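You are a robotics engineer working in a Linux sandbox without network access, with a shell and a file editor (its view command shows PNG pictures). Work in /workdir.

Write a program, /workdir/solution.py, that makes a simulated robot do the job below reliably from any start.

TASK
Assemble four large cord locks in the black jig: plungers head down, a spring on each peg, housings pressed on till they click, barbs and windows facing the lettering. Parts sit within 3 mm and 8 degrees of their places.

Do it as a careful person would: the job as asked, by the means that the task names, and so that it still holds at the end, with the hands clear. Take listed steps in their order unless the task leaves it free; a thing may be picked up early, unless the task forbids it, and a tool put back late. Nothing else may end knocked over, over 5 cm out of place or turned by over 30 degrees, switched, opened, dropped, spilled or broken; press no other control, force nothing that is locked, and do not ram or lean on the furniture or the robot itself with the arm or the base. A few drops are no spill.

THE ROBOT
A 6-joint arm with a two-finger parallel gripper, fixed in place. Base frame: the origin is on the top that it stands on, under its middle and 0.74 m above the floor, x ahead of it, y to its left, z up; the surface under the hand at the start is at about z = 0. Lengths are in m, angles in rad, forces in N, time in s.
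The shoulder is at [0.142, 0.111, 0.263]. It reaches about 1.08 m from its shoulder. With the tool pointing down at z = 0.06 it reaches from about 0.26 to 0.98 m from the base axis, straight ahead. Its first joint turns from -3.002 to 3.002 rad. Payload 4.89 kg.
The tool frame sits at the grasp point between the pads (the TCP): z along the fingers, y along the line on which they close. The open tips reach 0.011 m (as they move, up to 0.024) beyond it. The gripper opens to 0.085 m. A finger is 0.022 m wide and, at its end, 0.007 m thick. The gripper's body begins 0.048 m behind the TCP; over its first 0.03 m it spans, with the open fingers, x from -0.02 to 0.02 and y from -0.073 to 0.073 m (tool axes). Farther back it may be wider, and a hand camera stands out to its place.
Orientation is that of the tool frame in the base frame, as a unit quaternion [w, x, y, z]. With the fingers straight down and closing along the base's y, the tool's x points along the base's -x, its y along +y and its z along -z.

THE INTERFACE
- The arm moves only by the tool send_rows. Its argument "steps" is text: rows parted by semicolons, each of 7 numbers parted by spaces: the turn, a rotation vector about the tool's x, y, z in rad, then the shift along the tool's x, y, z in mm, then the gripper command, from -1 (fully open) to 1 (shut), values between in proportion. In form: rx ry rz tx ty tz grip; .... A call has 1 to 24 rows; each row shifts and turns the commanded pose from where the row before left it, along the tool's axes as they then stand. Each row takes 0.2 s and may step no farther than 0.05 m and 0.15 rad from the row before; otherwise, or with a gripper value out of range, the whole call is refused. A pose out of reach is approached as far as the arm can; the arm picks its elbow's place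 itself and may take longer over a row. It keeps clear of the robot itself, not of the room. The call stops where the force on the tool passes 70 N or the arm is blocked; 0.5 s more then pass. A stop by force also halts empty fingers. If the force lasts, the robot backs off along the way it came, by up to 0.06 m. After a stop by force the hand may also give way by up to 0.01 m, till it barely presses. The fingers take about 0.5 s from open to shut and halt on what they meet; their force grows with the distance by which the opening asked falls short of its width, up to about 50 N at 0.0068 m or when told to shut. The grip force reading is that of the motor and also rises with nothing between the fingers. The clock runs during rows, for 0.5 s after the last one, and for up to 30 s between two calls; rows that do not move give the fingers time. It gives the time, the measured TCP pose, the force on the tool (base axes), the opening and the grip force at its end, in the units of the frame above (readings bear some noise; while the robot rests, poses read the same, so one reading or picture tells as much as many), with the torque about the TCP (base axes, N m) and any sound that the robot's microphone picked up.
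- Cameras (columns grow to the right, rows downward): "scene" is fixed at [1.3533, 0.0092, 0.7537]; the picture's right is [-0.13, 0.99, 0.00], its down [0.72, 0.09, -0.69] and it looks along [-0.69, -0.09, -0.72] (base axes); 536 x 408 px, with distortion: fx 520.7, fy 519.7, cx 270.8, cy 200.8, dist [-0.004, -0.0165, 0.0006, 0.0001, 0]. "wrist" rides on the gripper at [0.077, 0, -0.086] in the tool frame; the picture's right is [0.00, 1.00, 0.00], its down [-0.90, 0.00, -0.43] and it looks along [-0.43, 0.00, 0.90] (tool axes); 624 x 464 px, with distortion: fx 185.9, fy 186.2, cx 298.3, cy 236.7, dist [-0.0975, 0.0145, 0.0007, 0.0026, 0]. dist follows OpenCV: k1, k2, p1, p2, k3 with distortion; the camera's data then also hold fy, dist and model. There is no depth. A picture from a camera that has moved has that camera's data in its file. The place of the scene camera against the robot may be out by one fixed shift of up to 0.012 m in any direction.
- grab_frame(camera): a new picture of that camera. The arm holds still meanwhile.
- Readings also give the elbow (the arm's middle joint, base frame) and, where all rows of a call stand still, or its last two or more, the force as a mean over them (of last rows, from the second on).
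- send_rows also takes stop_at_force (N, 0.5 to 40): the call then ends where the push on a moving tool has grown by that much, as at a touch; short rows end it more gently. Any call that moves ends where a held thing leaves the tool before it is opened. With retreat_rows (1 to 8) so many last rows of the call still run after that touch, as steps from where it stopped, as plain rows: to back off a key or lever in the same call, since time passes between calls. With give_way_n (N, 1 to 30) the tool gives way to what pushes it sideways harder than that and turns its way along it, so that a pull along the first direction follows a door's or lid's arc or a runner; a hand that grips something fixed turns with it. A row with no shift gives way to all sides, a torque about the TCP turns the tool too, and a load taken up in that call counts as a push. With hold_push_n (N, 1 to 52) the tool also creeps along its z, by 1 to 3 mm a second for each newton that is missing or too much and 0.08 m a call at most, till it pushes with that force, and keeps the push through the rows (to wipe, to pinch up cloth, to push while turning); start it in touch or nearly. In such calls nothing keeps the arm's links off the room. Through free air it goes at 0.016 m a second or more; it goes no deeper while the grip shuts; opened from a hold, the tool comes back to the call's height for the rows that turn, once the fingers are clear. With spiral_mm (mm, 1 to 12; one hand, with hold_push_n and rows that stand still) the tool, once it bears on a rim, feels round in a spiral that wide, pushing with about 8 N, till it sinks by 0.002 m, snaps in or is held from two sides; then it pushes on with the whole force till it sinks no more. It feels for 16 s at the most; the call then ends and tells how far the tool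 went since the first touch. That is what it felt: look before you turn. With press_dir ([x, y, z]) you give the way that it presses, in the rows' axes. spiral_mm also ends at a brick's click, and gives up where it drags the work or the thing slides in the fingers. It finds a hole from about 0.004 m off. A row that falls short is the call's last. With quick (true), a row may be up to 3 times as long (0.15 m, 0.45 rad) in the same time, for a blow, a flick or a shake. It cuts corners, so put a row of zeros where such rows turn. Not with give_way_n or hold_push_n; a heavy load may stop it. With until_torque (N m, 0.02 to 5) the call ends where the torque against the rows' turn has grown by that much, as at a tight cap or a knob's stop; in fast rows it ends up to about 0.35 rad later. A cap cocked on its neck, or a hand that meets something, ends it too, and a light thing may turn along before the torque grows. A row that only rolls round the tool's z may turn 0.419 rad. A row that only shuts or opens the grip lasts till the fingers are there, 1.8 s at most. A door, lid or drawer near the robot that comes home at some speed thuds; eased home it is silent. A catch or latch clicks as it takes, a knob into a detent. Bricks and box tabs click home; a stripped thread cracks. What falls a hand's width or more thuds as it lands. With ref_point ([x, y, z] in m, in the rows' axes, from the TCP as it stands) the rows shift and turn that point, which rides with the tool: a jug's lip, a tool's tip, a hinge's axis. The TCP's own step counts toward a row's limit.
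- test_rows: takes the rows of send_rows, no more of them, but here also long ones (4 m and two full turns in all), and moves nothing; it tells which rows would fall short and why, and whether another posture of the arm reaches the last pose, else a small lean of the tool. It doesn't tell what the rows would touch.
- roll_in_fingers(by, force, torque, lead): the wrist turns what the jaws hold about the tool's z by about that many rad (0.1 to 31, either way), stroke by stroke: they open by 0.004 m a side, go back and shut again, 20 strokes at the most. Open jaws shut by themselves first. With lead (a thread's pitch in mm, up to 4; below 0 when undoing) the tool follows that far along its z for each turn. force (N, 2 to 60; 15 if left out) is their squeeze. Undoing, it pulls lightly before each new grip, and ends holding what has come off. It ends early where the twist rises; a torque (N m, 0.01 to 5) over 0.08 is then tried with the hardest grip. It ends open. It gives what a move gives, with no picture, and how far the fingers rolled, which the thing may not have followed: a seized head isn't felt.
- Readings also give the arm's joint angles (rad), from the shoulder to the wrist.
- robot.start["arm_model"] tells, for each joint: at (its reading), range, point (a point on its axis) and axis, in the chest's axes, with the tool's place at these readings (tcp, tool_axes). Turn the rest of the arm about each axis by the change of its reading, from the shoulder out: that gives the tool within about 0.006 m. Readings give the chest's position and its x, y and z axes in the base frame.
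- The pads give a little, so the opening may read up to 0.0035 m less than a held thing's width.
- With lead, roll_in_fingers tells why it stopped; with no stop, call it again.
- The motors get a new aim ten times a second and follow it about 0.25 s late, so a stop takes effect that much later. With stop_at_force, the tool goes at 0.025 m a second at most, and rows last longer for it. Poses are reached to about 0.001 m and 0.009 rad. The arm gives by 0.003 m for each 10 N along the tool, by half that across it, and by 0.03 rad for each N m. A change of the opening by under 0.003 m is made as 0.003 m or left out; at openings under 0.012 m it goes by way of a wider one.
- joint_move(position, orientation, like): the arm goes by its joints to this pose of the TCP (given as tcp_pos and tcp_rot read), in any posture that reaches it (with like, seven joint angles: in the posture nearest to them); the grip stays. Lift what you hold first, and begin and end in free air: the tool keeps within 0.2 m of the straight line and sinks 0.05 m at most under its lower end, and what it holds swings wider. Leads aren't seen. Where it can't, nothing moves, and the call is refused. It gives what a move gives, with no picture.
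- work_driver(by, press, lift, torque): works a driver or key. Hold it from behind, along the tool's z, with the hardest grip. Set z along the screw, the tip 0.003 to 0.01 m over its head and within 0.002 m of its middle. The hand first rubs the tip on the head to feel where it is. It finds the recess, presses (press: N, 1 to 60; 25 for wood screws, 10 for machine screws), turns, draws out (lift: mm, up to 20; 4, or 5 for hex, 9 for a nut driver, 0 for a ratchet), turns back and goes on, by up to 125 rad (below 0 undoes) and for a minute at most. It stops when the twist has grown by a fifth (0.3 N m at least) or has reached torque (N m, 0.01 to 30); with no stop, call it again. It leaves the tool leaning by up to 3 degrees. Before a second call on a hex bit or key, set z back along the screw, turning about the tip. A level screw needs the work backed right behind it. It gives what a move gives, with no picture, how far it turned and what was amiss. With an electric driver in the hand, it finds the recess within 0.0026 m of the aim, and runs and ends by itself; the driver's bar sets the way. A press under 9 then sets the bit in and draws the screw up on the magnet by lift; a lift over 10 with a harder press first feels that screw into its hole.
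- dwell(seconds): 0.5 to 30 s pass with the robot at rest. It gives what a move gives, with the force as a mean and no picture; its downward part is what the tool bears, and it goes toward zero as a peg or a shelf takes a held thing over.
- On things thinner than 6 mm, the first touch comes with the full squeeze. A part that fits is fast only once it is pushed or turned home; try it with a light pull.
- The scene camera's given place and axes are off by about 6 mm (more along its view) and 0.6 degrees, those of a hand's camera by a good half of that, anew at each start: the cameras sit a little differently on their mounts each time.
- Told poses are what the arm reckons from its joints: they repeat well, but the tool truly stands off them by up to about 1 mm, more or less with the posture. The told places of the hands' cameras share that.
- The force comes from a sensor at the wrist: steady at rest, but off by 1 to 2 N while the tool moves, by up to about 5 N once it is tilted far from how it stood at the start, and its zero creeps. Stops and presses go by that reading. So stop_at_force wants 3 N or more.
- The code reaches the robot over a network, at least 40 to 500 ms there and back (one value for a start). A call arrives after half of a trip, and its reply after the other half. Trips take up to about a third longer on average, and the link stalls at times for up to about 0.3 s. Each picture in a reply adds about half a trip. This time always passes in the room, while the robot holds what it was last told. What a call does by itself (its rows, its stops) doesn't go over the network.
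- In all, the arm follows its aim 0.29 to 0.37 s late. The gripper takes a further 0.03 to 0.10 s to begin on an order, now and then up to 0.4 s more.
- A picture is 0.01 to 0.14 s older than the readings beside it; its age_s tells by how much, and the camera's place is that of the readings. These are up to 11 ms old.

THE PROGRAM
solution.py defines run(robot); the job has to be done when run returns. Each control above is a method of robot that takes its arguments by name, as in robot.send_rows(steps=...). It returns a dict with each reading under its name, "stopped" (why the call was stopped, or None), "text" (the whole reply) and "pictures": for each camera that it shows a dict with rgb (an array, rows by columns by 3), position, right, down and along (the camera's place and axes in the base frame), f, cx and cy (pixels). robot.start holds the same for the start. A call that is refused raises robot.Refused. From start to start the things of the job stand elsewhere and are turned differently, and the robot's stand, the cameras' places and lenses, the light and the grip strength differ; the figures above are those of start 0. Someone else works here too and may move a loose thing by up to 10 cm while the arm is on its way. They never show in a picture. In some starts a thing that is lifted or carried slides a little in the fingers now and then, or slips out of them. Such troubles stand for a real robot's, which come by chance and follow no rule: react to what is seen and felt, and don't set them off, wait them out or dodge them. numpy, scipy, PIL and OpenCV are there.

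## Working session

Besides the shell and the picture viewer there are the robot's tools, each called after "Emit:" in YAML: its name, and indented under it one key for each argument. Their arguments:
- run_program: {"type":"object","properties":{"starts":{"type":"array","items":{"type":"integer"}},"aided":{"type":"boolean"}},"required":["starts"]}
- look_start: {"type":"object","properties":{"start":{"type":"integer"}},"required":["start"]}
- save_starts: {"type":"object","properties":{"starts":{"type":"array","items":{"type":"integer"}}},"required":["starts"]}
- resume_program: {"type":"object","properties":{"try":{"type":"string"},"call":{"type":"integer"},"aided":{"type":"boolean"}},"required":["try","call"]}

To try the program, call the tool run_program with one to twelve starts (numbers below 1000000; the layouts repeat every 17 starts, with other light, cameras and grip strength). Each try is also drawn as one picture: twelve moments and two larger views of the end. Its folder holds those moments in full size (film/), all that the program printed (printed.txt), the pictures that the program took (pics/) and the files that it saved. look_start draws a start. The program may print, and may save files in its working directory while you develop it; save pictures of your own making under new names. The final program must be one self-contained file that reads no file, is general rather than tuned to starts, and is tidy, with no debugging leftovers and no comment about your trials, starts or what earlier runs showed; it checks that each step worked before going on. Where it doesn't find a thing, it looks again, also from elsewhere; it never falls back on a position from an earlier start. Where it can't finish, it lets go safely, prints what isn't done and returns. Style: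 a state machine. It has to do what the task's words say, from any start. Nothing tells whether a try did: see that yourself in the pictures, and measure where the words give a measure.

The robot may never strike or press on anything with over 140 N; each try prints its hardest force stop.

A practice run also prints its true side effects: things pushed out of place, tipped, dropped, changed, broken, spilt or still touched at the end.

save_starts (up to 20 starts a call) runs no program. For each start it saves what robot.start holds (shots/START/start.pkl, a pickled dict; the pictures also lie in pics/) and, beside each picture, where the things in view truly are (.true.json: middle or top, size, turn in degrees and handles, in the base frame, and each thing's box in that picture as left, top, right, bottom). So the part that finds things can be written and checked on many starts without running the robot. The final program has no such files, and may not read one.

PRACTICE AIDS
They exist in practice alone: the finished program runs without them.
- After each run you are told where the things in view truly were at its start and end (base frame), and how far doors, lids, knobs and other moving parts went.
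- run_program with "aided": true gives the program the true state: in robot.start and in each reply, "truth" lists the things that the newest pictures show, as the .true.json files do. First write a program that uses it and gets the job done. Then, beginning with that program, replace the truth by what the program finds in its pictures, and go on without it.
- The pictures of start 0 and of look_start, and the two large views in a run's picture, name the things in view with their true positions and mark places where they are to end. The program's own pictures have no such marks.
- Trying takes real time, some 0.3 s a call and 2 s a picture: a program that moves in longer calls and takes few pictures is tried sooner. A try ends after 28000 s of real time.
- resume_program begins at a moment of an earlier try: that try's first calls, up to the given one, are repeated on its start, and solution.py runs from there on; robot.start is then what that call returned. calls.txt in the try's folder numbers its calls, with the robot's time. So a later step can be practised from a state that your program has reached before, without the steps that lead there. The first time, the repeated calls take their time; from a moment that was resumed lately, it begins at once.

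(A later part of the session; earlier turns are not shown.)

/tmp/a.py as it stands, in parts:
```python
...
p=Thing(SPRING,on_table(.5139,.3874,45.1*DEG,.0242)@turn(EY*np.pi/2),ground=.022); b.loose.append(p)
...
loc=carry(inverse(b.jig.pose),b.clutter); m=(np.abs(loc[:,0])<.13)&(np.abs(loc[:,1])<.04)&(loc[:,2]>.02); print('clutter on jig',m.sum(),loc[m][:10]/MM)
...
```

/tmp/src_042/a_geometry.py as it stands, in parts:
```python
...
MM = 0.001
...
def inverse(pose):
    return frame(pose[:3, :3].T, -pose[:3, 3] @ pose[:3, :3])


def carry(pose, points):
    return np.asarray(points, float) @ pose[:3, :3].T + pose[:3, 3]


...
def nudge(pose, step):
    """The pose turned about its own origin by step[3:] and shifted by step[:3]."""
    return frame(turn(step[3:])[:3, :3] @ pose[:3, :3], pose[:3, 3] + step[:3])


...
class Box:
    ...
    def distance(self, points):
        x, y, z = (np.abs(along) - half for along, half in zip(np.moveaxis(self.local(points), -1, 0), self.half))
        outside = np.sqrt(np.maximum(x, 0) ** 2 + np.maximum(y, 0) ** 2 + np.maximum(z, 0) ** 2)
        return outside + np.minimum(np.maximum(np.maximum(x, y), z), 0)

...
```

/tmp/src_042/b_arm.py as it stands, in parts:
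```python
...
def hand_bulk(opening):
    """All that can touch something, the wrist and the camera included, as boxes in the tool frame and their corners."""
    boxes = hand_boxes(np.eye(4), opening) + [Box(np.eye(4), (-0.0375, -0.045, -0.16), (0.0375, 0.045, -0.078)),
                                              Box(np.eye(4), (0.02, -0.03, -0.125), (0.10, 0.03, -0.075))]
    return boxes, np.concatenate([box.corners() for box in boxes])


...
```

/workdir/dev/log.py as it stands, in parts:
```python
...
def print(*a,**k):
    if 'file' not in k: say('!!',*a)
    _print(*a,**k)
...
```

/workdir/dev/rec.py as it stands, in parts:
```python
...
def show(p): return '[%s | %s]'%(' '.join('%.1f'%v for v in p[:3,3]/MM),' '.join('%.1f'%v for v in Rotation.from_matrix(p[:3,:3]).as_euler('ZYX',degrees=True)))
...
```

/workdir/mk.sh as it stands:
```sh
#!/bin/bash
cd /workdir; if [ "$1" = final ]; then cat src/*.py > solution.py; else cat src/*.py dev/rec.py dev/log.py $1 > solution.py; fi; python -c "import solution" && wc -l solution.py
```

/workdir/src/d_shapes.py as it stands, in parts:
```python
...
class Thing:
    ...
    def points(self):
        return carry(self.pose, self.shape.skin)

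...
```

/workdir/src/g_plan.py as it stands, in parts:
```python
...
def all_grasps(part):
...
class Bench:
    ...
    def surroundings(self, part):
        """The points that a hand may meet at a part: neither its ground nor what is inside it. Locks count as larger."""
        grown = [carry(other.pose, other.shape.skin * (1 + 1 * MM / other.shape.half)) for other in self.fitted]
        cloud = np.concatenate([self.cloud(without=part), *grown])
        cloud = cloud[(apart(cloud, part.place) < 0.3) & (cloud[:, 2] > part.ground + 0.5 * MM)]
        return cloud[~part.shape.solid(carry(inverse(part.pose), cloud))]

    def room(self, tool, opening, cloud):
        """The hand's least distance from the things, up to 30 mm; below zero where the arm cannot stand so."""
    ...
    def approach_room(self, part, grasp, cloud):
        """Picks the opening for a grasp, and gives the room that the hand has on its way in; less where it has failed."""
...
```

```bash
cd /workdir && cat src/j_job.py src/i_hands.py
```

```text
# ---------------------------------------------------------------- the job

class State(Enum):
    FIND_JIG = auto()
    CALIBRATE = auto()
    SURVEY = auto()
    CHOOSE = auto()
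    CLEAR = auto()
    INSPECT = auto()
    MOVE = auto()
    DRAG = auto()
    FIT = auto()
    CHECK = auto()
    TAKE_OFF = auto()
    PRESS = auto()
    STRAIGHTEN = auto()
    REVIEW = auto()
    RECOVER = auto()
    FINISH = auto()


class Job:
    """The state machine. Each state has a method of its name that does its step and gives the next state."""
    MOST_STEPS, MOST_SETBACKS, MOST_VAIN_SURVEYS, MOST_SQUEEZES, MOST_DRAGS = 360, 30, 4, 4, 10

    def __init__(self, robot):
        self.worker = Worker(robot)
        self.arm, self.bench = self.worker.arm, self.worker.bench
        self.troubles = (Setback, robot.Refused)
        self.calibrated = self.review_due = False
        self.lock = self.part = self.plan = None
        self.visits = []
        self.setbacks = self.vain_surveys = self.moves = self.drags = 0

    def run(self):
        state = State.FIND_JIG
        for _ in range(self.MOST_STEPS):
            if state is State.FINISH:
                break
            try:
                state = getattr(self, state.name.lower())()
            except self.troubles as trouble:
                print(f"{state.name.lower()}: {trouble}")
                self.setbacks += 1
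                state = State.RECOVER if self.setbacks <= self.MOST_SETBACKS else State.FINISH
        self.finish()

    def find_jig(self):
        if self.worker.seek_jig():
            return State.CALIBRATE
        print("The jig was not found.")
        return State.FINISH

    def calibrate(self):
        """Maps the table, and measures the jig together with the camera's place on the hand."""
        worker, jig = self.worker, self.bench.jig
        views = worker.overview(wide=False)
        worker.map_obstacles(views)
        close = worker.jig_views()
        worker.calibrate_on(views + close, (10, 8, 6, 4, 3, 2, 1.5))
        for _ in range(2):
            worker.map_table(views)
            worker.calibrate_on(views + close, (3, 2, 1.5, 1, 1))
        worker.note_fixtures(views)
        jig.pose = jig.pose @ shift(slot_offset(jig, close))
        if lettering_contrast(jig, close) < 0:
            jig.pose = jig.pose @ turn(EZ * np.pi)
        self.calibrated = True
        return State.CHOOSE

    def survey(self):
        """Maps the table anew, with close views of doubtful locks. After vain surveys it looks harder."""
        worker = self.worker
        views = worker.overview(wide=self.vain_surveys % 2 == 1)
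        views += worker.lock_views([lock for lock in self.bench.locks if lock.doubtful or self.vain_surveys > 1])
        if self.vain_surveys > 2:
            worker.fixtures = 0.0
        if self.vain_surveys > 3:
            worker.fixed_bulk = False
        worker.thorough = self.vain_surveys > 1
        worker.map_table(views)
        return State.CHOOSE

    def promise(self, part):
        """A find counts for less the more often it was looked at, and if it lies far from the jig."""
        visits = sum(apart(part.place, place) < 0.015 for place in self.visits)
        return part.merit - 0.15 * visits - max(0.0, apart(part.place, self.bench.jig.place) - 0.3)

    def choose(self):
        """Doubts are settled first. Then come all plungers, then all springs, then all housings."""
        bench = self.bench
        locks = [lock for lock in bench.locks if not lock.done and not lock.given_up]
        if self.review_due:
            return State.REVIEW
        if not locks:
            return State.FINISH
        lock = self.lock = min(locks, key=lambda lock: (not lock.doubtful, bool(lock.lacking), len(lock.parts)))
        if lock.clicked:
            return State.CHECK
        parts = sorted((part for part in bench.loose if not part.passed_over), key=self.promise, reverse=True)
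        in_the_way = [part for part in parts if self.promise(part) > 0.1 and bench.lies_on(lock, part)]
        if in_the_way:
            self.part, lock.doubtful = in_the_way[0], True
            return State.CLEAR
        if lock.doubtful:
            return State.CHECK
        if not lock.lacking:
            return State.PRESS
        shape = lock.lacking[0]
        wanted = ([part for part in parts if part.shape is shape]
                  + [part for part in parts if SPRING not in (shape, part.shape) and part.merit < SURE])
        if wanted:
            self.part = wanted[0]
            return State.INSPECT
        self.vain_surveys += 1
        if self.vain_surveys <= self.MOST_VAIN_SURVEYS:
            return State.SURVEY
        print(f"No further {shape.name} was found that could be taken.")
        lock.given_up = True
        return State.CHOOSE

    def look_at_part(self):
        """Looks closely at the chosen part. What stays unclear there is passed over till the next survey."""
        expected = self.part
        self.visits.append(expected.place)
        self.part = self.worker.inspect(expected)
        if self.part is None and expected.merit > SURE:
            raise Setback(f"the {expected.shape.name} is not where it was seen")
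        for part in self.bench.loose:
            if part.merit < SURE and apart(part.place, expected.place) < SAME_PLACE:
                part.passed_over = True
        return self.part

    def plan_removal(self, may_drag):
        """Plans to carry the chosen part to a free spot, or else to drag it. Gives the state for that, or None."""
        self.plan = self.bench.plan_move(self.part)
        if self.plan:
            return State.MOVE
        self.plan = may_drag and self.drags < self.MOST_DRAGS and self.bench.plan_drag(self.part)
        return State.DRAG if self.plan else None

    def clear(self):
        """Plans to remove a part that is in the way. What proves to be nothing no longer bars the lock."""
        bench, part = self.bench, self.look_at_part()
        removal = part and self.plan_removal(may_drag=bench.lies_on(self.lock, part))
        if removal:
            for other in bench.loose:
                other.passed_over = False
            return removal
        if part:
            part.passed_over = True
        else:
            bench.loose = [other for other in bench.loose if other.merit > LIKELY or not bench.lies_on(self.lock, other)]
        return State.CHOOSE

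    def inspect(self):
        """Looks closely at the chosen part, and plans how to handle it."""
        bench, part = self.bench, self.look_at_part()
        if part is None or part.shape is not self.lock.lacking[0]:
            return State.CHOOSE
        self.plan = bench.plan_fitting(part, bench.seat(self.lock, part.shape))
        if self.plan:
            return State.FIT
        removal = self.plan_removal(may_drag=self.vain_surveys > 0)
        if removal:
            return removal
        part.passed_over = True
        neighbours = [other for other in bench.loose
                      if apart(other.place, part.place) < 0.06 and not other.passed_over and not bench.on_pin(other)]
        self.part = min(neighbours, key=lambda other: apart(other.place, part.place), default=None)
        return State.CLEAR if self.part else State.CHOOSE

    def move(self):
        """Sets the part down on a free spot, upright if that can be."""
        self.moves += 1
        if self.moves % 5 == 0:
            raise Setback("moving parts about does not help")
        grasp, target = self.plan
        self.worker.pick(self.part, grasp)
        self.worker.set_down(target)
        wanted = not self.lock.doubtful and self.part.shape in self.lock.lacking[:1]
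        return State.INSPECT if wanted else State.CHOOSE

    def drag(self):
        """Draws a part out of a place where the fingers cannot get round it."""
        self.drags += 1
        self.worker.drag(self.part, *self.plan)
        return State.CHOOSE

    def fit(self):
        """Puts the part on the lock. Once it has been over its seat it may be there, whatever goes wrong."""
        (grasp, target), lock = self.plan, self.lock
        self.moves = 0
        self.worker.pick(self.part, grasp)
        snaps = self.arm.snaps
        try:
            self.worker.seat(target)
        finally:
            if apart((self.arm.pose @ grasp.held)[:3, 3], target[:3, 3]) < 0.03:
                lock.parts.append(Thing(self.part.shape, target))
                lock.doubtful = True
                lock.clicked = self.part.shape is HOUSING and self.arm.snaps > snaps
        self.vain_surveys = 0
        return State.CHOOSE

    def check(self):
        """Makes sure that the parts of the lock sit in their places, the right way round."""
        lock = self.lock
        for part in lock.showing:
            seat = self.bench.seat(lock, part.shape)
            if not self.worker.sits_well(part, seat):
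                leans = part.shape is HOUSING and part.seen_within(seat, 5 * MM, 1.4 * SLOT_PLAY)
                return State.STRAIGHTEN if lock.clicked or leans and not lock.squeezes else State.TAKE_OFF
        lock.doubtful = False
        return State.TAKE_OFF if lock.vain_presses == 2 and not lock.clicked else State.CHOOSE

    def take_off(self):
        """Plans to take the top part off the lock again; if it was not seen there, it has to be sought."""
        bench, part = self.bench, self.lock.parts.pop()
        self.lock.doubtful, self.lock.vain_presses = True, 0
        part.ground = bench.ground_under(part)
        self.part, self.plan = part, part.agreement > 0.4 and bench.plan_move(part)
        if not self.plan:
            raise Setback(f"the {part.shape.name} does not sit as it should")
        bench.loose.append(part)
        return State.MOVE

    def press(self):
        """Presses the housing home."""
        lock = self.lock
        lock.clicked = self.worker.press(self.bench.seat(lock, HOUSING))
        lock.doubtful = True
        lock.vain_presses += not lock.clicked
        self.review_due = all(lock.clicked for lock in self.bench.locks)
        return State.CHOOSE

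    def straighten(self):
        """Stands a lock upright that has tipped within the play of its slot."""
        lock = self.lock
        lock.squeezes += 1
        lock.given_up = lock.squeezes > self.MOST_SQUEEZES
        if not lock.given_up:
            self.worker.straighten(self.bench.seat(lock, HOUSING))
        return State.CHOOSE

    def review(self):
        """Has all locks checked once more, at the end and after a mishap, since something may have touched them."""
        self.review_due = False
        for lock in self.bench.locks:
            lock.doubtful |= bool(lock.parts)
        return State.CHOOSE

    def recover(self):
        self.review_due = True
        self.worker.free_hand()
        return State.SURVEY if self.calibrated else State.FIND_JIG

    def finish(self):
        for step in (self.worker.free_hand, self.worker.let_go):
            try:
                step()
            except self.troubles as trouble:
                print(f"finish: {trouble}")
        for number, lock in enumerate(self.bench.locks, 1):
            if not lock.clicked:
                print(f"Not done: lock {number} lacks {', '.join(shape.name for shape in lock.lacking) or 'the click'}.")
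            elif lock.doubtful:
                print(f"Not done: lock {number} was not seen to stand straight.")


def run(robot):
    Job(robot).run()
# ---------------------------------------------------------------- handling the parts

OVERHANG = 0.016


class Worker(Scout):
    """Picks parts up, sets them down and fits them."""

    def __init__(self, robot):
        super().__init__(robot)
        self.load = None

    def check_load(self):
        part, grasp = self.load
        if not -2 * MM < self.arm.width - grasp.width < 1.6 * MM:
            raise Setback(f"the {part.shape.name} is not in the fingers as it should be")

    def still_there(self, part):
        view = self.snap()
        seen = fit_pose(part.shape, part.pose, [view], spread_of(3, 0.2, 1, 8), boxes=self.bench.boxes())
        return seen.agreement > 0.25 and np.linalg.norm(seen.place - part.place) < 2.5 * MM

    def feel_ground(self, part, tool):
        """Lowers the fingers onto what the part rests on. Gives how much higher that is than thought."""
        arm = self.arm
        touched = arm.feel(raised(tool, part.ground - 2.5 * MM - underside(tool, arm.opening)), 3)
        excess = underside(arm.pose, arm.opening) - part.ground if touched else 0.0
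        if excess > 1.8 * MM:
            raise Setback("the fingers do not reach the ground")
        return excess

    def pick(self, part, grasp):
        arm, tool = self.arm, grasp.tool(part.pose)
        hover = nudge(tool, np.r_[grasp.away * 0.035, 0, 0, 0])
        self.set_fingers(grasp.opening)
        self.travel(hover)
        if part.shape is not SPRING and not self.still_there(part):
            raise Setback(f"the {part.shape.name} has moved")
        self.bench.failed_picks.append(tool)
        if not arm.settle(hover) or arm.feel(tool, 4, stride=2 * MM) > 1.5 * MM:
            raise Setback("something is in the way of the fingers")
        if underside(tool, grasp.width) < part.ground + 2 * MM:
            tool = raised(tool, self.feel_ground(part, tool))
            if part.shape is not SPRING or slant(-tool[:3, 2]) < 20 * DEG:  # a spring would roll under a raised corner
                arm.settle(tool)
        miss = gap(arm.pose, tool)[:3] @ tool[:3, :3]
        grasp.held = shift(miss[0], 0, miss[2]) @ grasp.held
        arm.set_opening(0.0)
        self.load = part, grasp
        self.check_load()
        self.bench.loose.remove(part)
        arm.stride = arm.LOADED_STRIDE
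        arm.move(nudge(arm.aim, np.r_[grasp.away * 0.02, 0, 0, 0]))
        self.check_load()
        self.bench.failed_picks.pop()

    def carry_to(self, tool):
        self.travel(tool, OVERHANG)
        self.check_load()

    def release(self):
        arm, (_, grasp) = self.arm, self.load
        arm.set_opening(grasp.opening)
        self.load, arm.stride = None, arm.FREE_STRIDE
        arm.back_off(EZ, 0.04)

    def set_down(self, target, leeway=0.012):
        """Lowers the held part till it touches, and lets go if that is within the leeway above the table."""
        arm, (part, grasp) = self.arm, self.load
        tool = grasp.tool(target)
        self.bench.used_spots = np.r_[self.bench.used_spots, [target[:3, 3]]]
        self.carry_to(raised(tool, 0.035))
        left = arm.feel(raised(tool, 6 * MM), 3, stride=2 * MM)
        self.check_load()
        if left + 6 * MM > leeway:
            self.bench.spots = self.bench.spots[apart(self.bench.spots, target[:3, 3]) > 0.08]
            raise Setback("the free spot is taken")
        if not left:
            arm.feel(raised(tool, -5 * MM), 3)
        self.check_load()
        self.release()
        part.pose, part.ground, part.merit, part.passed_over = target, 0.0, 0.8, False
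        self.bench.loose.append(part)

    def drag(self, part, tool, way):
        """Presses lightly on a part's top with shut fingers, and draws it along."""
        arm = self.arm
        self.set_fingers(0.0)
        self.travel(raised(tool, 0.03))
        if not 0 < arm.feel(raised(tool, -4 * MM), 3, stride=1.5 * MM) < 9 * MM:
            raise Setback(f"the {part.shape.name} is not felt where it was seen")
        arm.push(4, way)
        arm.back_off(EZ, 0.04)
        part.pose, part.merit = shift(*way) @ part.pose, SURE

    def seat(self, target):
        """Lowers the held part into its place, feeling around for it where it stops short."""
        arm, (part, grasp) = self.arm, self.load
        shape, tool = part.shape, grasp.tool(target)
        self.carry_to(raised(tool, shape.entry + 8 * MM))
        for offset in shape.search:
            goal = shift(*target[:3, :2] @ offset * MM) @ tool
            if not arm.settle(raised(goal, shape.entry)):
                raise Setback("stopped above the jig")
            left = arm.feel(raised(goal, -2 * MM), shape.seat_force, stride=1.25 * MM)
            self.check_load()
            if left - 2 * MM < shape.seat_play:
                self.release()
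                return
        raise Setback(f"the {shape.name} does not go in")

    def sits_well(self, part, seat):
        """Whether a part is in its seat. A spring is felt for; the others are measured, and must face the lettering."""
        if part.shape is SPRING:
            part.agreement = float(abs(self.touch_top(part)) < 3 * MM)
            self.arm.back_off(EZ, 0.03)
            return part.agreement > 0
        views, boxes, foot = [], self.bench.jig.boxes(), shift(0, 0, SLOT_FLOOR - seat[2, 3])
        guesses = [seat @ foot @ turn(EX * lean) @ inverse(foot) for lean in (0, SLOT_PLAY, -SLOT_PLAY)]
        for leans in part.shape.looks:
            views += self.views_around(seat, leans)
            fits = [fit_pose(part.shape, guess, views, spread_of(2, 2, 8, 8), (4, 3, 2, 1.5, 1, 1), boxes) for guess in guesses]
            seen = max(fits, key=lambda fit: fit.agreement)
            if read_marks(seen, views, boxes) > 1.2 and seen.agreement > 0.4:
                break
        part.pose, part.agreement = seen.pose, seen.agreement
        return part.seen_within(seat, 2.2 * MM, 6 * DEG)

    def touch_top(self, part):
        """Feels down on a part with shut fingers. Gives how much higher than its top they stop."""
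        arm, top = self.arm, part.place[2] + part.shape.half[2]
        tool = tool_pose(np.r_[part.place[:2], top + tip_reach(0)], self.handy_yaw(self.bench.jig.pose))
        self.set_fingers(0.0)
        self.travel(raised(tool, 0.028))
        if not arm.feel(raised(tool, 0.012), 4, stride=4 * MM):
            arm.settle(raised(tool, 8 * MM))
            arm.feel(raised(tool, -4 * MM), 3)
        return underside(arm.pose, 0.0) - top

    def press(self, seat):
        """Presses on the housing in this seat, harder and harder, till it clicks."""
        arm, before = self.arm, self.arm.snaps
        if abs(self.touch_top(Thing(HOUSING, seat))) < 3 * MM:
            for force in (20, 32, 44, 52, 52):
                if arm.snaps == before:
                    arm.push(force)
            arm.ease_off()
        arm.back_off(EZ, 0.04)
        return arm.snaps > before

    def straighten(self, seat):
        """Shuts the fingers on the housing in this seat, so that its lock stands upright, and opens them again."""
        arm, thickness = self.arm, 2 * HOUSING.half[1]
        tool = tool_pose(seat[:3, 3] + EZ * (tip_reach(thickness) - 4 * MM), self.handy_yaw(seat))
        self.set_fingers(thickness + 0.02)
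        self.travel(raised(tool, 0.035))
        if not arm.settle(raised(tool, 0.024)) or arm.feel(tool, 4, stride=2 * MM) > 1.5 * MM:
            raise Setback("something is in the way of the fingers")
        for opening in (0.0, thickness + 0.02):
            arm.set_opening(opening)
        arm.back_off(EZ, 0.04)

    def free_hand(self):
        """Gets the hand clear and empty; what it still holds is set down on the table."""
        arm = self.arm
        if self.load and (self.load[0] in self.bench.loose or arm.width < 2 * MM):
            self.release()
        arm.back_off(EZ, max(0.005, TRAVEL_HEIGHT + OVERHANG - underside(arm.aim, arm.opening)))
        if self.load:
            part, grasp = self.load
            grasp.width, grasp.opening = arm.width, arm.width + 12 * MM
            rest = min(part.shape.rests(), key=lambda rest: slant(-grasp.tool(rest)[:3, 2])
                       + (not stands_clear(grasp.tool(rest), grasp.width, -2 * MM)))
            target = self.bench.free_place(Thing(part.shape, arm.pose @ grasp.held), grasp, rest)
            self.set_down(part.pose if target is None else target, leeway=0.03)

    def let_go(self):
        """Lowers what the hand holds till it touches, opens, and draws back."""
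        if self.load:
            self.arm.feel(raised(self.arm.aim, -underside(self.arm.aim, self.arm.opening)), 3, stride=2 * MM)
            self.release()
        self.arm.back_off(EZ, 0.08)
```

```bash
cd /workdir && sed -n 260,372p src/d_shapes.py; grep -n "def hand_boxes" -A32 src/*.py | cut -d- -f3- | head -60
```

```text
              (1.3, 1.2), (1.3, -1.2), (-1.3, 1.2), (-1.3, -1.2), (3.9, 0), (-3.9, 0)]

    def __init__(self):
        super().__init__()
        angles = np.arange(20) * np.pi / 10
        self.add_prism(np.c_[np.cos(angles), np.sin(angles), 0 * angles] * self.half[0], -self.half[2], self.half[2], EZ, 1 * MM)
        self.sample_volume()

    def flat(self):
        return [shift(0, 0, self.half[0]) @ turn(EY * side * np.pi / 2) for side in (1, -1)]

    def solid(self, points):
        return (np.hypot(points[..., 0], points[..., 1]) < self.half[0]) & (np.abs(points[..., 2]) < self.half[2])


class Block(Shape):
    """A long box on the table, origin under its middle.

    Its colour is a channel that rises through the tone on it. Extras are smaller boxes (low and high corner) on it,
    posts are such boxes too thin to hide anything, and ledges are other heights at which a part can rest there.
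    """

    def __init__(self, name, colour, tone, size, extras=(), posts=(), ledges=()):
        super().__init__()
        self.name, self.colour, self.tone, self.contrast = name, colour, tone, (tone[1] - tone[0]) / 2
        self.channel = "light" if colour == "wood" else colour
        self.size = np.array(size) * MM
        self.floors = np.array([size[2], *ledges]) * MM
        corners = np.array([(1, 1, 0), (-1, 1, 0), (-1, -1, 0), (1, -1, 0)]) * self.size / 2
        self.add_prism(corners, 0.0, self.size[2], EZ, 2.5 * MM, caps=(False, True))
        self.spans = [(corners[2], corners[0] + EZ * self.size[2]), *np.array(extras) * MM]
        grids = [lattice(low, high, 2 * MM) for low, high in [*self.spans, *np.array(posts) * MM]]
        self.skin = np.concatenate([face.reshape(-1, 3) for grid in grids
                                    for face in (grid[:, :, -1], grid[[0, -1]], grid[:, [0, -1]])])


@dataclass(eq=False)
class Thing:
    shape: Shape
    pose: np.ndarray
    agreement: float = 0.0
    merit: float = 0.0
    ground: float = 0.0
    passed_over: bool = False

    @property
    def place(self):
        return self.pose[:3, 3]

    @property
    def upright(self):
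        return bool(slant(self.pose[:3, 2]) < 6 * DEG)

    def seen_within(self, pose, distance, angle):
        """Whether the thing was well seen, this close to a pose."""
        miss = gap(pose, self.pose)
        return self.agreement > 0.4 and np.linalg.norm(miss[:3]) < distance and np.linalg.norm(miss[3:]) < angle

    def levelled(self):
        """The nearest pose in which a plunger or housing stands or lies on its ground."""
        rest = min(self.shape.rests(), key=lambda rest: np.linalg.norm(rest[2, :3] - self.pose[2, :3]))
        return on_table(*self.place[:2], heading(self.pose), self.ground) @ rest

    def off_level(self):
        return np.abs(self.points() - carry(self.levelled(), self.shape.skin)).max()

    def points(self):
        return carry(self.pose, self.shape.skin)

    def boxes(self):
        return [Box(self.pose, low, high) for low, high in self.shape.spans]


LIKELY, SURE = 0.58, 0.7
SLOTS = np.array([-78, -26, 26, 78]) * MM
SLOT_LENGTH, SLOT_FLOOR, SLOT_PLAY = 33 * MM, 16 * MM, 9 * DEG
PINS = np.array([-57, -19, 19, 57]) * MM

PLUNGER, SPRING, HOUSING = Plunger(), Spring(), Housing()
JIG = Block("jig", "black", (0.6, 0.9), (211.6, 38.4, 22), [((-128, -12, 0), (128, 12, 5))], ledges=[16, 30])
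SPRING_RACK = Block("spring rack", "red", (0.2, 0.6), (150, 30, 14),
                    posts=[((x - 1, -1, 14), (x + 1, 1, 24)) for x in PINS / MM])
PLUNGER_RACK = Block("plunger rack", "wood", (0.1, 0.35), (184, 30, 14))
HOUSING_RACK = Block("housing rack", "wood", (0.1, 0.35), (210, 30, 10),
                     [((x - 15, -3, 10), (x + 15, 3, 21)) for x in SLOTS / MM])
ORDER = (PLUNGER, SPRING, HOUSING)


@dataclass(eq=False)
class Lock:
    """What has been put together in one slot of the jig. It is doubtful till its parts have been checked."""
    slot: float
    parts: list = field(default_factory=list)
    doubtful: bool = False
    clicked: bool = False
    given_up: bool = False
    vain_presses: int = 0
    squeezes: int = 0

    @property
    def done(self):
        return self.clicked and not self.doubtful

    @property
    def lacking(self):
        return ORDER[len(self.parts):]

    @property
    def showing(self):
        """Its parts from the top down, as far as no housing hides them."""
        return self.parts[::-1] if self.lacking else self.parts[-1:]


src/b_arm.py:12:def hand_boxes(tool, opening, margin=0.0):
    """The pads, the links behind them and the palm."""
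    inner, tip = opening / 2, tip_reach(opening)
    spans = [((0.020, -0.040, -0.150), (0.040, -0.047))]
    for side in (1, -1):
        spans += [((0.011, side * inner, tip - 0.0375), (side * (inner + 0.007), tip)),
                  ((0.0135, side * (inner + 0.003), tip - 0.050), (side * (inner + 0.015), tip - 0.014)),
                  ((0.020, side * (inner / 2 + 0.005), -0.095), (side * (inner * 0.55 + 0.050), tip - 0.040))]
    boxes = [Box(tool, (-x, y0, z0), (x, y1, z1)) for (x, y0, z0), (y1, z1) in spans]
    for box in boxes:
        box.half += margin
    return boxes


@lru_cache
def hand_bulk(opening):
    """All that can touch something, the wrist and the camera included, as boxes in the tool frame and their corners."""
    boxes = hand_boxes(np.eye(4), opening) + [Box(np.eye(4), (-0.0375, -0.045, -0.16), (0.0375, 0.045, -0.078)),
                                              Box(np.eye(4), (0.02, -0.03, -0.125), (0.10, 0.03, -0.075))]
    return boxes, np.concatenate([box.corners() for box in boxes])


def underside(tool, opening):
    """The height of the hand's lowest point."""
    return tool[2, 3] + (hand_bulk(opening)[1] @ tool[2, :3]).min()


class Linkage:
    """Where the arm's links stand for a tool pose, in its elbow-up posture."""
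    UPPER_ARM, FOREARM, SIDE_STEP, WRIST_LINK, WRIST_ACROSS, HAND = 0.425, 0.392, 0.134, 0.1, 0.127, 0.242
    ROLL_LIMIT = 3.0

    def __init__(self, start):
```

```bash
cd /workdir && cat > /tmp/a2.py <<'E'
exec(open('/tmp/a.py').read().split("cloud=b.surroundings")[0])
pickle.dump((b,p),open('/tmp/bench113.pkl','wb')) if 0 else None
cloud=b.surroundings(p); R=[]
for gr in all_grasps(p):
    R.append((b.approach_room(p,gr,cloud)/MM,gr))
R.sort(key=lambda r:-r[0])
for r,gr in R[:5]:
    tool=gr.tool(p.pose)
    print('%.2f'%r,gr.width,gr.opening,show(gr.held),gr.away)
    print('  closed',b.room(tool,gr.width,cloud)/MM,[ (round(o/MM,1),[round(b.room(nudge(tool,np.r_[gr.away*k,0,0,0]),o,cloud)/MM,2) for k in (0,.012,.035)],round(b.room(tool,o,p.points())/MM,2)) for o in gr.width+np.array([12,8,5.5])*MM])
    boxes,_=hand_bulk(gr.opening); loc=(cloud-tool[:3,3])@tool[:3,:3]
    for i,bx in enumerate(boxes):
        dd=bx.distance(loc); k=dd.argmin()
        if dd[k]<1*MM: print('   box',i,dd[k]/MM,'pt in jig',carry(inverse(b.jig.pose),cloud[k])/MM,'in tool',loc[k]/MM)
E
python /tmp/a2.py 2>&1 | tail -30
```

```text
clutter on jig 0 []
-1.50 0.018000000000000002 0.030000000000000002 [-8.00 0.00 22.83 | -90.0 -90.0 0.0] [-0.13  0.13  0.98]
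  closed -1.5000000000000013 [(np.float64(30.0), [np.float64(-1.11), np.float64(1.04), np.float64(18.71)], np.float64(6.5)), (np.float64(26.0), [np.float64(-1.11), np.float64(1.04), np.float64(18.26)], np.float64(4.5)), (np.float64(23.5), [np.float64(-1.16), np.float64(1.04), np.float64(18.07)], np.float64(3.25))]
   box 1 0.8833950213895511 pt in jig [42.85 -2.92 24.29] in tool [-10.56  22.88  22.74]
   box 2 -0.5900000000000002 pt in jig [38.64 -3.57 38.5 ] in tool [-9.92 27.1   8.53]
   box 4 -1.1063873006162734 pt in jig [86.43 -3.57 36.86] in tool [ -9.89 -20.69  10.17]
   box 5 -0.5900000000000002 pt in jig [86.43 -2.27 38.5 ] in tool [-11.19 -20.69   8.53]
-1.50 0.018000000000000002 0.030000000000000002 [-9.20 0.00 22.83 | -90.0 -90.0 0.0] [-0.14  0.14  0.98]
  closed -1.5000000000000013 [(np.float64(30.0), [np.float64(-0.59), np.float64(2.55), np.float64(19.59)], np.float64(6.5)), (np.float64(26.0), [np.float64(-0.94), np.float64(2.55), np.float64(19.17)], np.float64(4.5)), (np.float64(23.5), [np.float64(-1.16), np.float64(2.55), np.float64(18.99)], np.float64(3.25))]
   box 1 0.8912002750774574 pt in jig [42.85 -3.57 33.58] in tool [-11.12  22.88  13.45]
   box 2 -0.5900000000000002 pt in jig [38.64 -3.57 38.5 ] in tool [-11.12  27.1    8.53]
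   box 4 0.09308984785833495 pt in jig [87.48 -3.57 38.5 ] in tool [-11.09 -21.74   8.53]
   box 5 -0.5900000000000002 pt in jig [86.43 -2.27 38.5 ] in tool [-12.39 -20.69   8.53]
-1.50 0.018000000000000002 0.030000000000000002 [-10.00 0.00 22.83 | -90.0 -90.0 0.0] [-0.16  0.16  0.98]
  closed -1.5000000000000013 [(np.float64(30.0), [np.float64(-0.59), np.float64(3.55), np.float64(20.27)], np.float64(6.5)), (np.float64(26.0), [np.float64(-0.94), np.float64(3.55), np.float64(19.87)], np.float64(4.5)), (np.float64(23.5), [np.float64(-1.16), np.float64(3.55), np.float64(19.69)], np.float64(3.25))]
   box 2 -0.5900000000000002 pt in jig [38.64 -3.57 38.5 ] in tool [-11.92  27.1    8.53]
   box 4 0.893089847858259 pt in jig [87.48 -3.57 38.5 ] in tool [-11.89 -21.74   8.53]
   box 5 -0.5900000000000002 pt in jig [85.37 -2.92 38.5 ] in tool [-12.54 -19.64   8.53]
-1.50 0.018000000000000002 0.030000000000000002 [8.00 0.00 22.83 | 90.0 -90.0 0.0] [-0.13  0.13  0.98]
  closed -1.5000000000000013 [(np.float64(30.0), [np.float64(-1.11), np.float64(1.04), np.float64(18.71)], np.float64(6.5)), (np.float64(26.0), [np.float64(-1.11), np.float64(1.04), np.float64(18.26)], np.float64(4.5)), (np.float64(23.5), [np.float64(-1.16), np.float64(1.04), np.float64(18.07)], np.float64(3.25))]
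   box 1 -1.1063873006162734 pt in jig [86.43 -3.57 36.86] in tool [ 9.89 20.69 10.17]
   box 2 -0.5900000000000002 pt in jig [86.43 -2.27 38.5 ] in tool [11.19 20.69  8.53]
   box 4 0.8833950213895511 pt in jig [42.85 -2.92 24.29] in tool [ 10.56 -22.88  22.74]
   box 5 -0.5900000000000002 pt in jig [38.64 -3.57 38.5 ] in tool [  9.92 -27.1    8.53]
-1.50 0.018000000000000002 0.030000000000000002 [9.20 0.00 22.83 | 90.0 -90.0 0.0] [-0.14  0.14  0.98]
  closed -1.5000000000000013 [(np.float64(30.0), [np.float64(-0.59), np.float64(2.55), np.float64(19.59)], np.float64(6.5)), (np.float64(26.0), [np.float64(-0.94), np.float64(2.55), np.float64(19.17)], np.float64(4.5)), (np.float64(23.5), [np.float64(-1.16), np.float64(2.55), np.float64(18.99)], np.float64(3.25))]
   box 1 0.09308984785833495 pt in jig [87.48 -3.57 38.5 ] in tool [11.09 21.74  8.53]
   box 2 -0.5900000000000002 pt in jig [86.43 -2.27 38.5 ] in tool [12.39 20.69  8.53]
   box 4 0.8912002750774574 pt in jig [42.85 -3.57 33.58] in tool [ 11.12 -22.88  13.45]
   box 5 -0.5900000000000002 pt in jig [38.64 -3.57 38.5 ] in tool [ 11.12 -27.1    8.53]
```

```bash
cd /workdir && ./mk.sh && tail -5 solution.py && cat dev/log.py | head -70
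```

```text
2532 solution.py
    try: job.run()
    finally:
        b=job.bench; print('clicked',sum(l.clicked for l in b.locks),'setbacks',job.setbacks,'cpu %d'%(time.process_time()-t))
        print('calls',R.calls,'pics',len(R.shots),'t %d'%R.last['t']); R.save(mount=job.worker.mount.offset,jig=b.jig and b.jig.pose,area=job.worker.area,walls=[(w.pose,w.half) for w in b.walls],start={k:v for k,v in robot.start.items() if k!='pictures'})
SETBACKS=14
def _wrap(cls,name,before=None,after=None):
    f=getattr(cls,name)
    def g(self,*a,**k):
        if before: before(self,*a,**k)
        r=f(self,*a,**k)
        if after: after(self,r,*a,**k)
        return r
    setattr(cls,name,g)
G={}
def say(*a): print('%4d %4.0f'%(G['R'].calls,G['R'].last['t']),*a,file=G['log'],flush=True)
def near(kind,p):
    T=[t for t in G['R'].truth or [] if t['name']=='large lock '+kind]
    if not T: return 'no truth'
    t=min(T,key=lambda t:np.linalg.norm(p-t['centre'])); return 'true %s y%d t%d d%s'%(np.round(np.array(t['centre'])*1000).astype(int),t['yaw'],t['tilt'],np.round((t['centre']-p)/MM,1))
def mid(shape,pose): return carry(pose,[0,0,.0016 if shape is PLUNGER else 0])
for n in [s.name.lower() for s in State]:
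    _wrap(Job,n,before=lambda j,n=n:(setattr(G['R'],'tag','%s%d'%(n,G['R'].calls)),say('==',n,j.lock and j.bench.locks.index(j.lock),j.part and j.part.shape.name) if n not in('choose','inspect','check') else 0))
_wrap(Job,'calibrate',after=lambda j,r:say('jig',show(j.bench.jig.pose),'mount',show(j.worker.mount.offset),[(p.shape.name[0],round(float(p.merit),2)) for p in j.bench.loose]))
_wrap(Job,'calibrate',after=lambda j,r:setattr(G['R'],'ready',True))
_wrap(Job,'survey',after=lambda j,r:say([(p.shape.name[0],round(float(p.merit),2),*np.round(p.place[:2]/MM).astype(int).tolist()) for p in j.bench.loose]))
_wrap(Scout,'inspect',after=lambda w,p,_:say('insp',p.shape.name,show(p.pose),'%.2f'%p.merit,'lead %.1f'%G.get('lead',0),'gr %.0f'%(p.ground/MM),near(p.shape.name,mid(p.shape,p.pose))) if p else say('insp NONE for',_.shape.name,show(_.pose),'%.2f'%_.merit))
_rm=read_marks
def read_marks(*a): G['lead']=_rm(*a); return G['lead']
_fp=fit_pose
def fit_pose(*a,**k): G['fit']=_fp(*a,**k); return G['fit']
def _gr(w,p,g):
    t=g.tool(p.pose); say('pick w%.1f o%.1f'%(g.width/MM,g.opening/MM),'tilt %.0f'%(slant(-t[:3,2])/DEG),'camz %.2f'%t[2,0],'held',show(g.held),'under %.1f'%(underside(t,g.width)/MM))
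def _inhand(w,tag):
    if not G['R'].truth: return
    p,g=w.load; G['R'].tag='hand_'+tag; v=w.snap(); G['R'].shots[-1].update(held=g.held.copy(),kind=p.shape.name); pose=w.arm.pose@g.held
    say('  ',tag,'w %.1f'%(w.arm.width/MM),show(pose),near(p.shape.name,mid(p.shape,pose)))
_wrap(Worker,'pick',before=_gr,after=lambda w,r,p,g:_inhand(w,'lifted'))
_wrap(Worker,'carry_to',after=lambda w,r,t:_inhand(w,'carried'))
_wrap(Worker,'still_there',after=lambda w,r,p:say('   there',r,'%.2f'%G['fit'].agreement,(G['fit'].place-p.place)/MM))
_wrap(Arm,'feel',after=lambda a,r,goal,*x,**k:say('   feel left %.1f'%(r/MM),'under %.1f'%(underside(a.pose,max(a.opening,round(a.width,3)))/MM),'xy',gap(goal,a.pose)[:2]/MM,'F',a.force,a.reading.get('heard') or '') if r else 0)
_wrap(Arm,'push',after=lambda a,r,f,*w:say('   push',f,'under %.1f'%(underside(a.pose,0)/MM),a.force,a.reading.get('heard')))
_wrap(Arm,'follow',after=lambda a,r,*x,**k:say('   STOP',a.reading['stopped'],[l for l in a.reading['text'].split('\n') if 'reach' in l],'w %.1f'%(a.width/MM),a.reading.get('heard')) if not r and ('stop_at_force' not in k or 'force on the tool chang' not in str(a.reading['stopped'])) else (say('   heard',a.reading['heard']) if a.reading.get('heard') else 0))
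_wrap(Worker,'sits_well',after=lambda w,r,p,seat:say('seated',p.shape.name,r,show(inverse(seat)@p.pose),'%.2f'%p.agreement,'lead %.1f'%G['lead'],near(p.shape.name,mid(p.shape,p.pose))))
_print=print
def print(*a,**k):
    if 'file' not in k: say('!!',*a)
    _print(*a,**k)
def run(robot):
    R=G['R']=Rec(robot); G['log']=open('log.txt','w'); job=Job(R); job.MOST_SETBACKS=SETBACKS; t=time.process_time()
    try: job.run()
    finally:
        b=job.bench; print('clicked',sum(l.clicked for l in b.locks),'setbacks',job.setbacks,'cpu %d'%(time.process_time()-t))
        print('calls',R.calls,'pics',len(R.shots),'t %d'%R.last['t']); R.save(mount=job.worker.mount.offset,jig=b.jig and b.jig.pose,area=job.worker.area,walls=[(w.pose,w.half) for w in b.walls],start={k:v for k,v in robot.start.items() if k!='pictures'})
SETBACKS=14
```

Emit:
run_program:
  starts: [121,122,123,124,125,126]

```text
start 121: the program ran to its end; ended at 1453 s after 752 calls; force stops 0; side effects: none; picture: runs/045_start121/film.png
truly, at the start (base frame, m): large lock plunger middle [0.794, -0.33, 0.012], turned -42.0 degrees; large lock spring middle [0.642, -0.111, 0.023], turned 179.0 degrees; large lock plunger middle [0.639, 0.046, 0.012], turned 155.0 degrees; large lock spring middle [0.604, -0.111, 0.023], turned 179.0 degrees; large lock plunger middle [0.611, -0.24, 0.012], turned 57.0 degrees; large lock spring middle [0.566, -0.11, 0.023], turned 179.0 degrees; large lock plunger middle [0.811, 0.023, 0.012], turned 84.0 degrees; large lock spring middle [0.528, -0.109, 0.023], turned 179.0 degrees; large lock housing middle [0.716, -0.025, 0.007], turned -161.0 degrees; large lock housing middle [0.745, -0.157, 0.007], turned 164.0 degrees; large lock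 housing middle [0.589, -0.051, 0.007], turned -43.0 degrees; large lock housing middle [0.602, -0.144, 0.007], turned 175.0 degrees; spring rack middle [0.585, -0.11, 0.011], turned 179.0 degrees; yellow drawcord middle [0.415, -0.128, 0.003]; plunger rack middle [0.808, -0.1, 0.007], turned 180.0 degrees; red drawcord middle [0.328, -0.128, 0.003]
truly, at the end (base frame, m): large lock plunger middle [0.625, -0.195, 0.028], turned 180.0 degrees; large lock plunger middle [0.677, -0.195, 0.028], turned 180.0 degrees; large lock housing middle [0.729, -0.195, 0.037], turned 180.0 degrees; large lock housing middle [0.781, -0.195, 0.037], turned 180.0 degrees; large lock housing middle [0.677, -0.195, 0.037], turned 180.0 degrees; large lock housing middle [0.625, -0.195, 0.037], turned -180.0 degrees; plunger rack middle [0.808, -0.1, 0.007], turned 180.0 degrees; spring rack middle [0.587, -0.11, 0.011], turned 179.0 degrees; housing rack middle [0.703, -0.285, 0.011], turned 180.0 degrees; yellow cord tip middle [0.435, -0.214, 0.006], turned 180.0 degrees; yellow drawcord middle [0.415, -0.128, 0.003]; yellow cord tip middle [0.394, -0.214, 0.006], turned -180.0 degrees; leaflet middle [0.713, -0.469, 0.133], turned 180.0 degrees; red cord tip middle [0.349, -0.214, 0.006], turned 180.0 degrees; red drawcord middle [0.328, -0.128, 0.003]; red cord tip middle [0.308, -0.214, 0.006], turned -180.0 degrees
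clicked 4 setbacks 0 cpu 99
calls 752 pics 152 t 1453

start 122: the program ran to its end; ended at 2355 s after 1314 calls; force stops 0; side effects: none; picture: runs/045_start122/film.png
truly, at the start (base frame, m): large lock plunger middle [0.949, 0.012, 0.012], turned 123.0 degrees; large lock plunger middle [0.773, -0.005, 0.012], turned -64.0 degrees; large lock plunger middle [0.774, -0.093, 0.012], turned 145.0 degrees; large lock spring middle [0.542, -0.025, 0.023], turned 174.0 degrees; large lock plunger middle [0.959, -0.204, 0.012], turned 132.0 degrees; large lock spring middle [0.504, -0.021, 0.023], turned 174.0 degrees; large lock housing middle [0.906, -0.202, 0.012], turned 116.0 degrees; large lock housing middle [0.883, -0.166, 0.007], turned 84.0 degrees; large lock housing middle [0.541, -0.141, 0.007], turned 134.0 degrees; large lock housing middle [0.786, -0.284, 0.007], turned -64.0 degrees; red cord tip middle [0.349, -0.164, 0.006], turned 180.0 degrees; yellow cord tip middle [0.394, -0.164, 0.006], turned -180.0 degrees; red cord tip middle [0.308, -0.164, 0.006], turned -180.0 degrees; yellow cord tip middle [0.435, -0.164, 0.006], turned 180.0 degrees; white cord tip middle [0.263, -0.164, 0.006], turned 180.0 degrees; white cord tip middle [0.222, -0.164, 0.006], turned -180.0 degrees
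truly, at the end (base frame, m): large lock plunger middle [0.625, -0.145, 0.028], turned -180.0 degrees; large lock spring middle [0.625, -0.145, 0.039], turned -89.0 degrees; large lock housing middle [0.676, -0.145, 0.037], turned -180.0 degrees; large lock housing middle [0.728, -0.145, 0.037], turned -180.0 degrees; large lock housing middle [0.781, -0.145, 0.037], turned 180.0 degrees; plunger rack middle [0.808, -0.05, 0.007], turned 180.0 degrees; spring rack middle [0.561, -0.027, 0.011], turned 174.0 degrees; housing rack middle [0.791, -0.215, 0.011], turned 176.0 degrees; leaflet middle [0.713, -0.419, 0.133], turned 180.0 degrees
fit: the part has slipped from the fingers
fit: the spring is not in the fingers as it should be
fit: the part has slipped from the fingers
move: something is in the way of the fingers
move: the part has slipped from the fingers
No further housing was found that could be taken.
Not done: lock 4 lacks housing.
clicked 3 setbacks 5 cpu 211
calls 1314 pics 335 t 2355

start 123: the program ran to its end; ended at 1544 s after 781 calls; force stops 0; side effects: none; picture: runs/045_start123/film.png
truly, at the start (base frame, m): large lock plunger middle [0.909, -0.07, 0.012], turned 88.0 degrees; large lock plunger middle [0.716, -0.286, 0.012], turned 129.0 degrees; large lock plunger middle [0.496, -0.241, 0.012], turned 127.0 degrees; large lock plunger middle [0.521, -0.316, 0.012], turned 35.0 degrees; large lock housing middle [0.748, -0.381, 0.007], turned 31.0 degrees; large lock housing middle [0.69, -0.373, 0.007], turned -43.0 degrees; large lock housing middle [0.536, -0.069, 0.007], turned -151.0 degrees; large lock housing middle [0.847, -0.362, 0.007], turned -23.0 degrees
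truly, at the end (base frame, m): large lock housing middle [0.677, -0.245, 0.037], turned 180.0 degrees; large lock housing middle [0.728, -0.245, 0.037], turned 180.0 degrees; large lock housing middle [0.625, -0.245, 0.037], turned 180.0 degrees; large lock housing middle [0.781, -0.245, 0.037], turned 180.0 degrees; spring rack middle [0.695, -0.066, 0.011], turned 173.0 degrees; plunger rack middle [0.808, -0.15, 0.007], turned 180.0 degrees; housing rack middle [0.702, -0.335, 0.011], turned -180.0 degrees; yellow cord tip middle [0.435, -0.264, 0.006], turned 180.0 degrees; yellow drawcord middle [0.415, -0.178, 0.003]; yellow cord tip middle [0.394, -0.264, 0.006], turned -180.0 degrees; leaflet middle [0.713, -0.519, 0.133], turned 180.0 degrees; red cord tip middle [0.349, -0.264, 0.006], turned 180.0 degrees; red drawcord middle [0.328, -0.178, 0.003]; red cord tip middle [0.308, -0.264, 0.006], turned -180.0 degrees
clicked 4 setbacks 0 cpu 109
calls 781 pics 168 t 1543

start 124: the program ran to its end; ended at 1515 s after 749 calls; force stops 0; side effects: none; picture: runs/045_start124/film.png
truly, at the start (base frame, m): large lock plunger middle [0.82, -0.001, 0.012], turned 66.0 degrees; large lock plunger middle [0.565, -0.001, 0.012], turned -150.0 degrees; large lock plunger middle [0.513, -0.182, 0.012], turned 90.0 degrees; large lock plunger middle [0.892, -0.126, 0.012], turned -80.0 degrees; large lock housing middle [0.558, -0.189, 0.007], turned -160.0 degrees; large lock housing middle [0.73, -0.093, 0.007], turned 31.0 degrees; large lock housing middle [0.469, -0.019, 0.007], turned -25.0 degrees; large lock housing middle [0.675, 0.011, 0.007], turned 105.0 degrees; yellow cord tip middle [0.435, -0.164, 0.006], turned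 180.0 degrees; yellow cord tip middle [0.394, -0.164, 0.006], turned -180.0 degrees; red cord tip middle [0.349, -0.164, 0.006], turned 180.0 degrees; yellow drawcord middle [0.415, -0.078, 0.003]; red cord tip middle [0.308, -0.164, 0.006], turned -180.0 degrees; red drawcord middle [0.328, -0.078, 0.003]; white cord tip middle [0.263, -0.164, 0.006], turned 180.0 degrees; spring rack middle [0.587, -0.053, 0.011], turned -176.0 degrees
truly, at the end (base frame, m): large lock housing middle [0.677, -0.145, 0.037], turned 180.0 degrees; large lock housing middle [0.729, -0.145, 0.037], turned 180.0 degrees; large lock housing middle [0.781, -0.145, 0.037], turned 180.0 degrees; large lock housing middle [0.625, -0.145, 0.037], turned -180.0 degrees; spring rack middle [0.587, -0.053, 0.011], turned -176.0 degrees; plunger rack middle [0.826, -0.055, 0.007], turned 180.0 degrees; housing rack middle [0.703, -0.235, 0.011], turned 180.0 degrees; yellow drawcord middle [0.415, -0.078, 0.003]; leaflet middle [0.817, -0.404, 0.133], turned 178.0 degrees; red drawcord middle [0.328, -0.078, 0.003]
clicked 4 setbacks 0 cpu 98
calls 749 pics 152 t 1515

start 125: the program ran to its end; ended at 2190 s after 1031 calls; force stops 0; side effects: none; picture: runs/045_start125/film.png
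truly, at the start (base frame, m): large lock plunger middle [0.805, -0.371, 0.012], turned 71.0 degrees; large lock spring middle [0.562, -0.169, 0.023], turned -172.0 degrees; large lock plunger middle [0.77, -0.374, 0.012], turned -69.0 degrees; large lock plunger middle [0.794, -0.318, 0.003], turned 140.0 degrees; large lock plunger middle [0.439, -0.325, 0.012], turned -52.0 degrees; large lock housing middle [0.518, -0.313, 0.01], turned -53.0 degrees; large lock housing middle [0.889, -0.278, 0.007], turned 55.0 degrees; large lock housing middle [0.683, -0.131, 0.007], turned -33.0 degrees; large lock housing middle [0.574, -0.371, 0.007], turned -8.0 degrees; spring rack middle [0.506, -0.177, 0.011], turned -172.0 degrees; yellow drawcord middle [0.365, -0.228, 0.003]; yellow cord tip middle [0.385, -0.314, 0.006], turned 180.0 degrees; red drawcord middle [0.278, -0.228, 0.003]; yellow cord tip middle [0.344, -0.314, 0.006], turned -180.0 degrees; red cord tip middle [0.299, -0.314, 0.006], turned 180.0 degrees; red cord tip middle [0.258, -0.314, 0.006], turned -180.0 degrees
truly, at the end (base frame, m): large lock plunger middle [0.73, -0.295, 0.028], turned 180.0 degrees; large lock housing middle [0.575, -0.295, 0.037], turned 180.0 degrees; large lock housing middle [0.73, -0.295, 0.037], turned -180.0 degrees; large lock housing middle [0.679, -0.295, 0.037], turned 180.0 degrees; large lock housing middle [0.627, -0.295, 0.037], turned 180.0 degrees; plunger rack middle [0.758, -0.2, 0.007], turned -180.0 degrees; spring rack middle [0.506, -0.177, 0.011], turned -172.0 degrees; housing rack middle [0.606, -0.411, 0.011], turned 171.0 degrees; yellow cord tip middle [0.385, -0.314, 0.006], turned 180.0 degrees; yellow drawcord middle [0.365, -0.228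, 0.003]; yellow cord tip middle [0.344, -0.314, 0.006], turned -180.0 degrees; leaflet middle [0.663, -0.569, 0.133], turned 180.0 degrees; red drawcord middle [0.278, -0.228, 0.003]
move: the housing has moved
move: the free spot is taken
clicked 4 setbacks 2 cpu 155
calls 1031 pics 208 t 2189

start 126: the program ran to its end; ended at 1994 s after 1046 calls; force stops 0; side effects: none; picture: runs/045_start126/film.png
truly, at the start (base frame, m): large lock plunger middle [0.669, -0.109, 0.012], turned -33.0 degrees; large lock plunger middle [1.018, -0.088, 0.012], turned -72.0 degrees; large lock plunger middle [0.477, -0.197, 0.012], turned -163.0 degrees; large lock plunger middle [0.522, -0.097, 0.012], turned 118.0 degrees; large lock housing middle [0.703, 0.037, 0.007], turned -60.0 degrees; large lock housing middle [0.466, -0.01, 0.007], turned -123.0 degrees; large lock housing middle [0.851, -0.028, 0.007], turned -33.0 degrees; large lock housing middle [0.856, -0.179, 0.007], turned -33.0 degrees; yellow cord tip middle [0.435, -0.164, 0.006], turned 180.0 degrees; yellow cord tip middle [0.394, -0.164, 0.006], turned -180.0 degrees; yellow drawcord middle [0.415, -0.078, 0.003]; red cord tip middle [0.349, -0.164, 0.006], turned 180.0 degrees; red cord tip middle [0.308, -0.164, 0.006], turned -180.0 degrees; red drawcord middle [0.328, -0.078, 0.003]; white cord tip middle [0.263, -0.164, 0.006], turned 180.0 degrees; spring rack middle [0.6, -0.04, 0.011], turned 176.0 degrees
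truly, at the end (base frame, m): large lock plunger middle [0.729, -0.145, 0.028], turned 179.0 degrees; large lock plunger middle [0.78, -0.145, 0.028], turned -180.0 degrees; large lock housing middle [0.729, -0.145, 0.037], turned 180.0 degrees; large lock housing middle [0.625, -0.145, 0.037], turned 180.0 degrees; large lock housing middle [0.78, -0.145, 0.037], turned -180.0 degrees; large lock housing middle [0.677, -0.145, 0.037], turned 180.0 degrees; spring rack middle [0.603, -0.04, 0.011], turned 176.0 degrees; plunger rack middle [0.84, -0.062, 0.007], turned 167.0 degrees; housing rack middle [0.703, -0.235, 0.011], turned 180.0 degrees; yellow drawcord middle [0.415, -0.078, 0.003]; leaflet middle [0.702, -0.389, 0.133], turned -174.0 degrees; yellow cord tip middle [0.394, -0.164, 0.006], turned -180.0 degrees; red cord tip middle [0.349, -0.164, 0.006], turned 180.0 degrees; red drawcord middle [0.328, -0.078, 0.003]; red cord tip middle [0.308, -0.164, 0.006], turned -180.0 degrees
fit: the part has slipped from the fingers
move: the part has slipped from the fingers
clicked 4 setbacks 2 cpu 129
calls 1046 pics 211 t 1993
```

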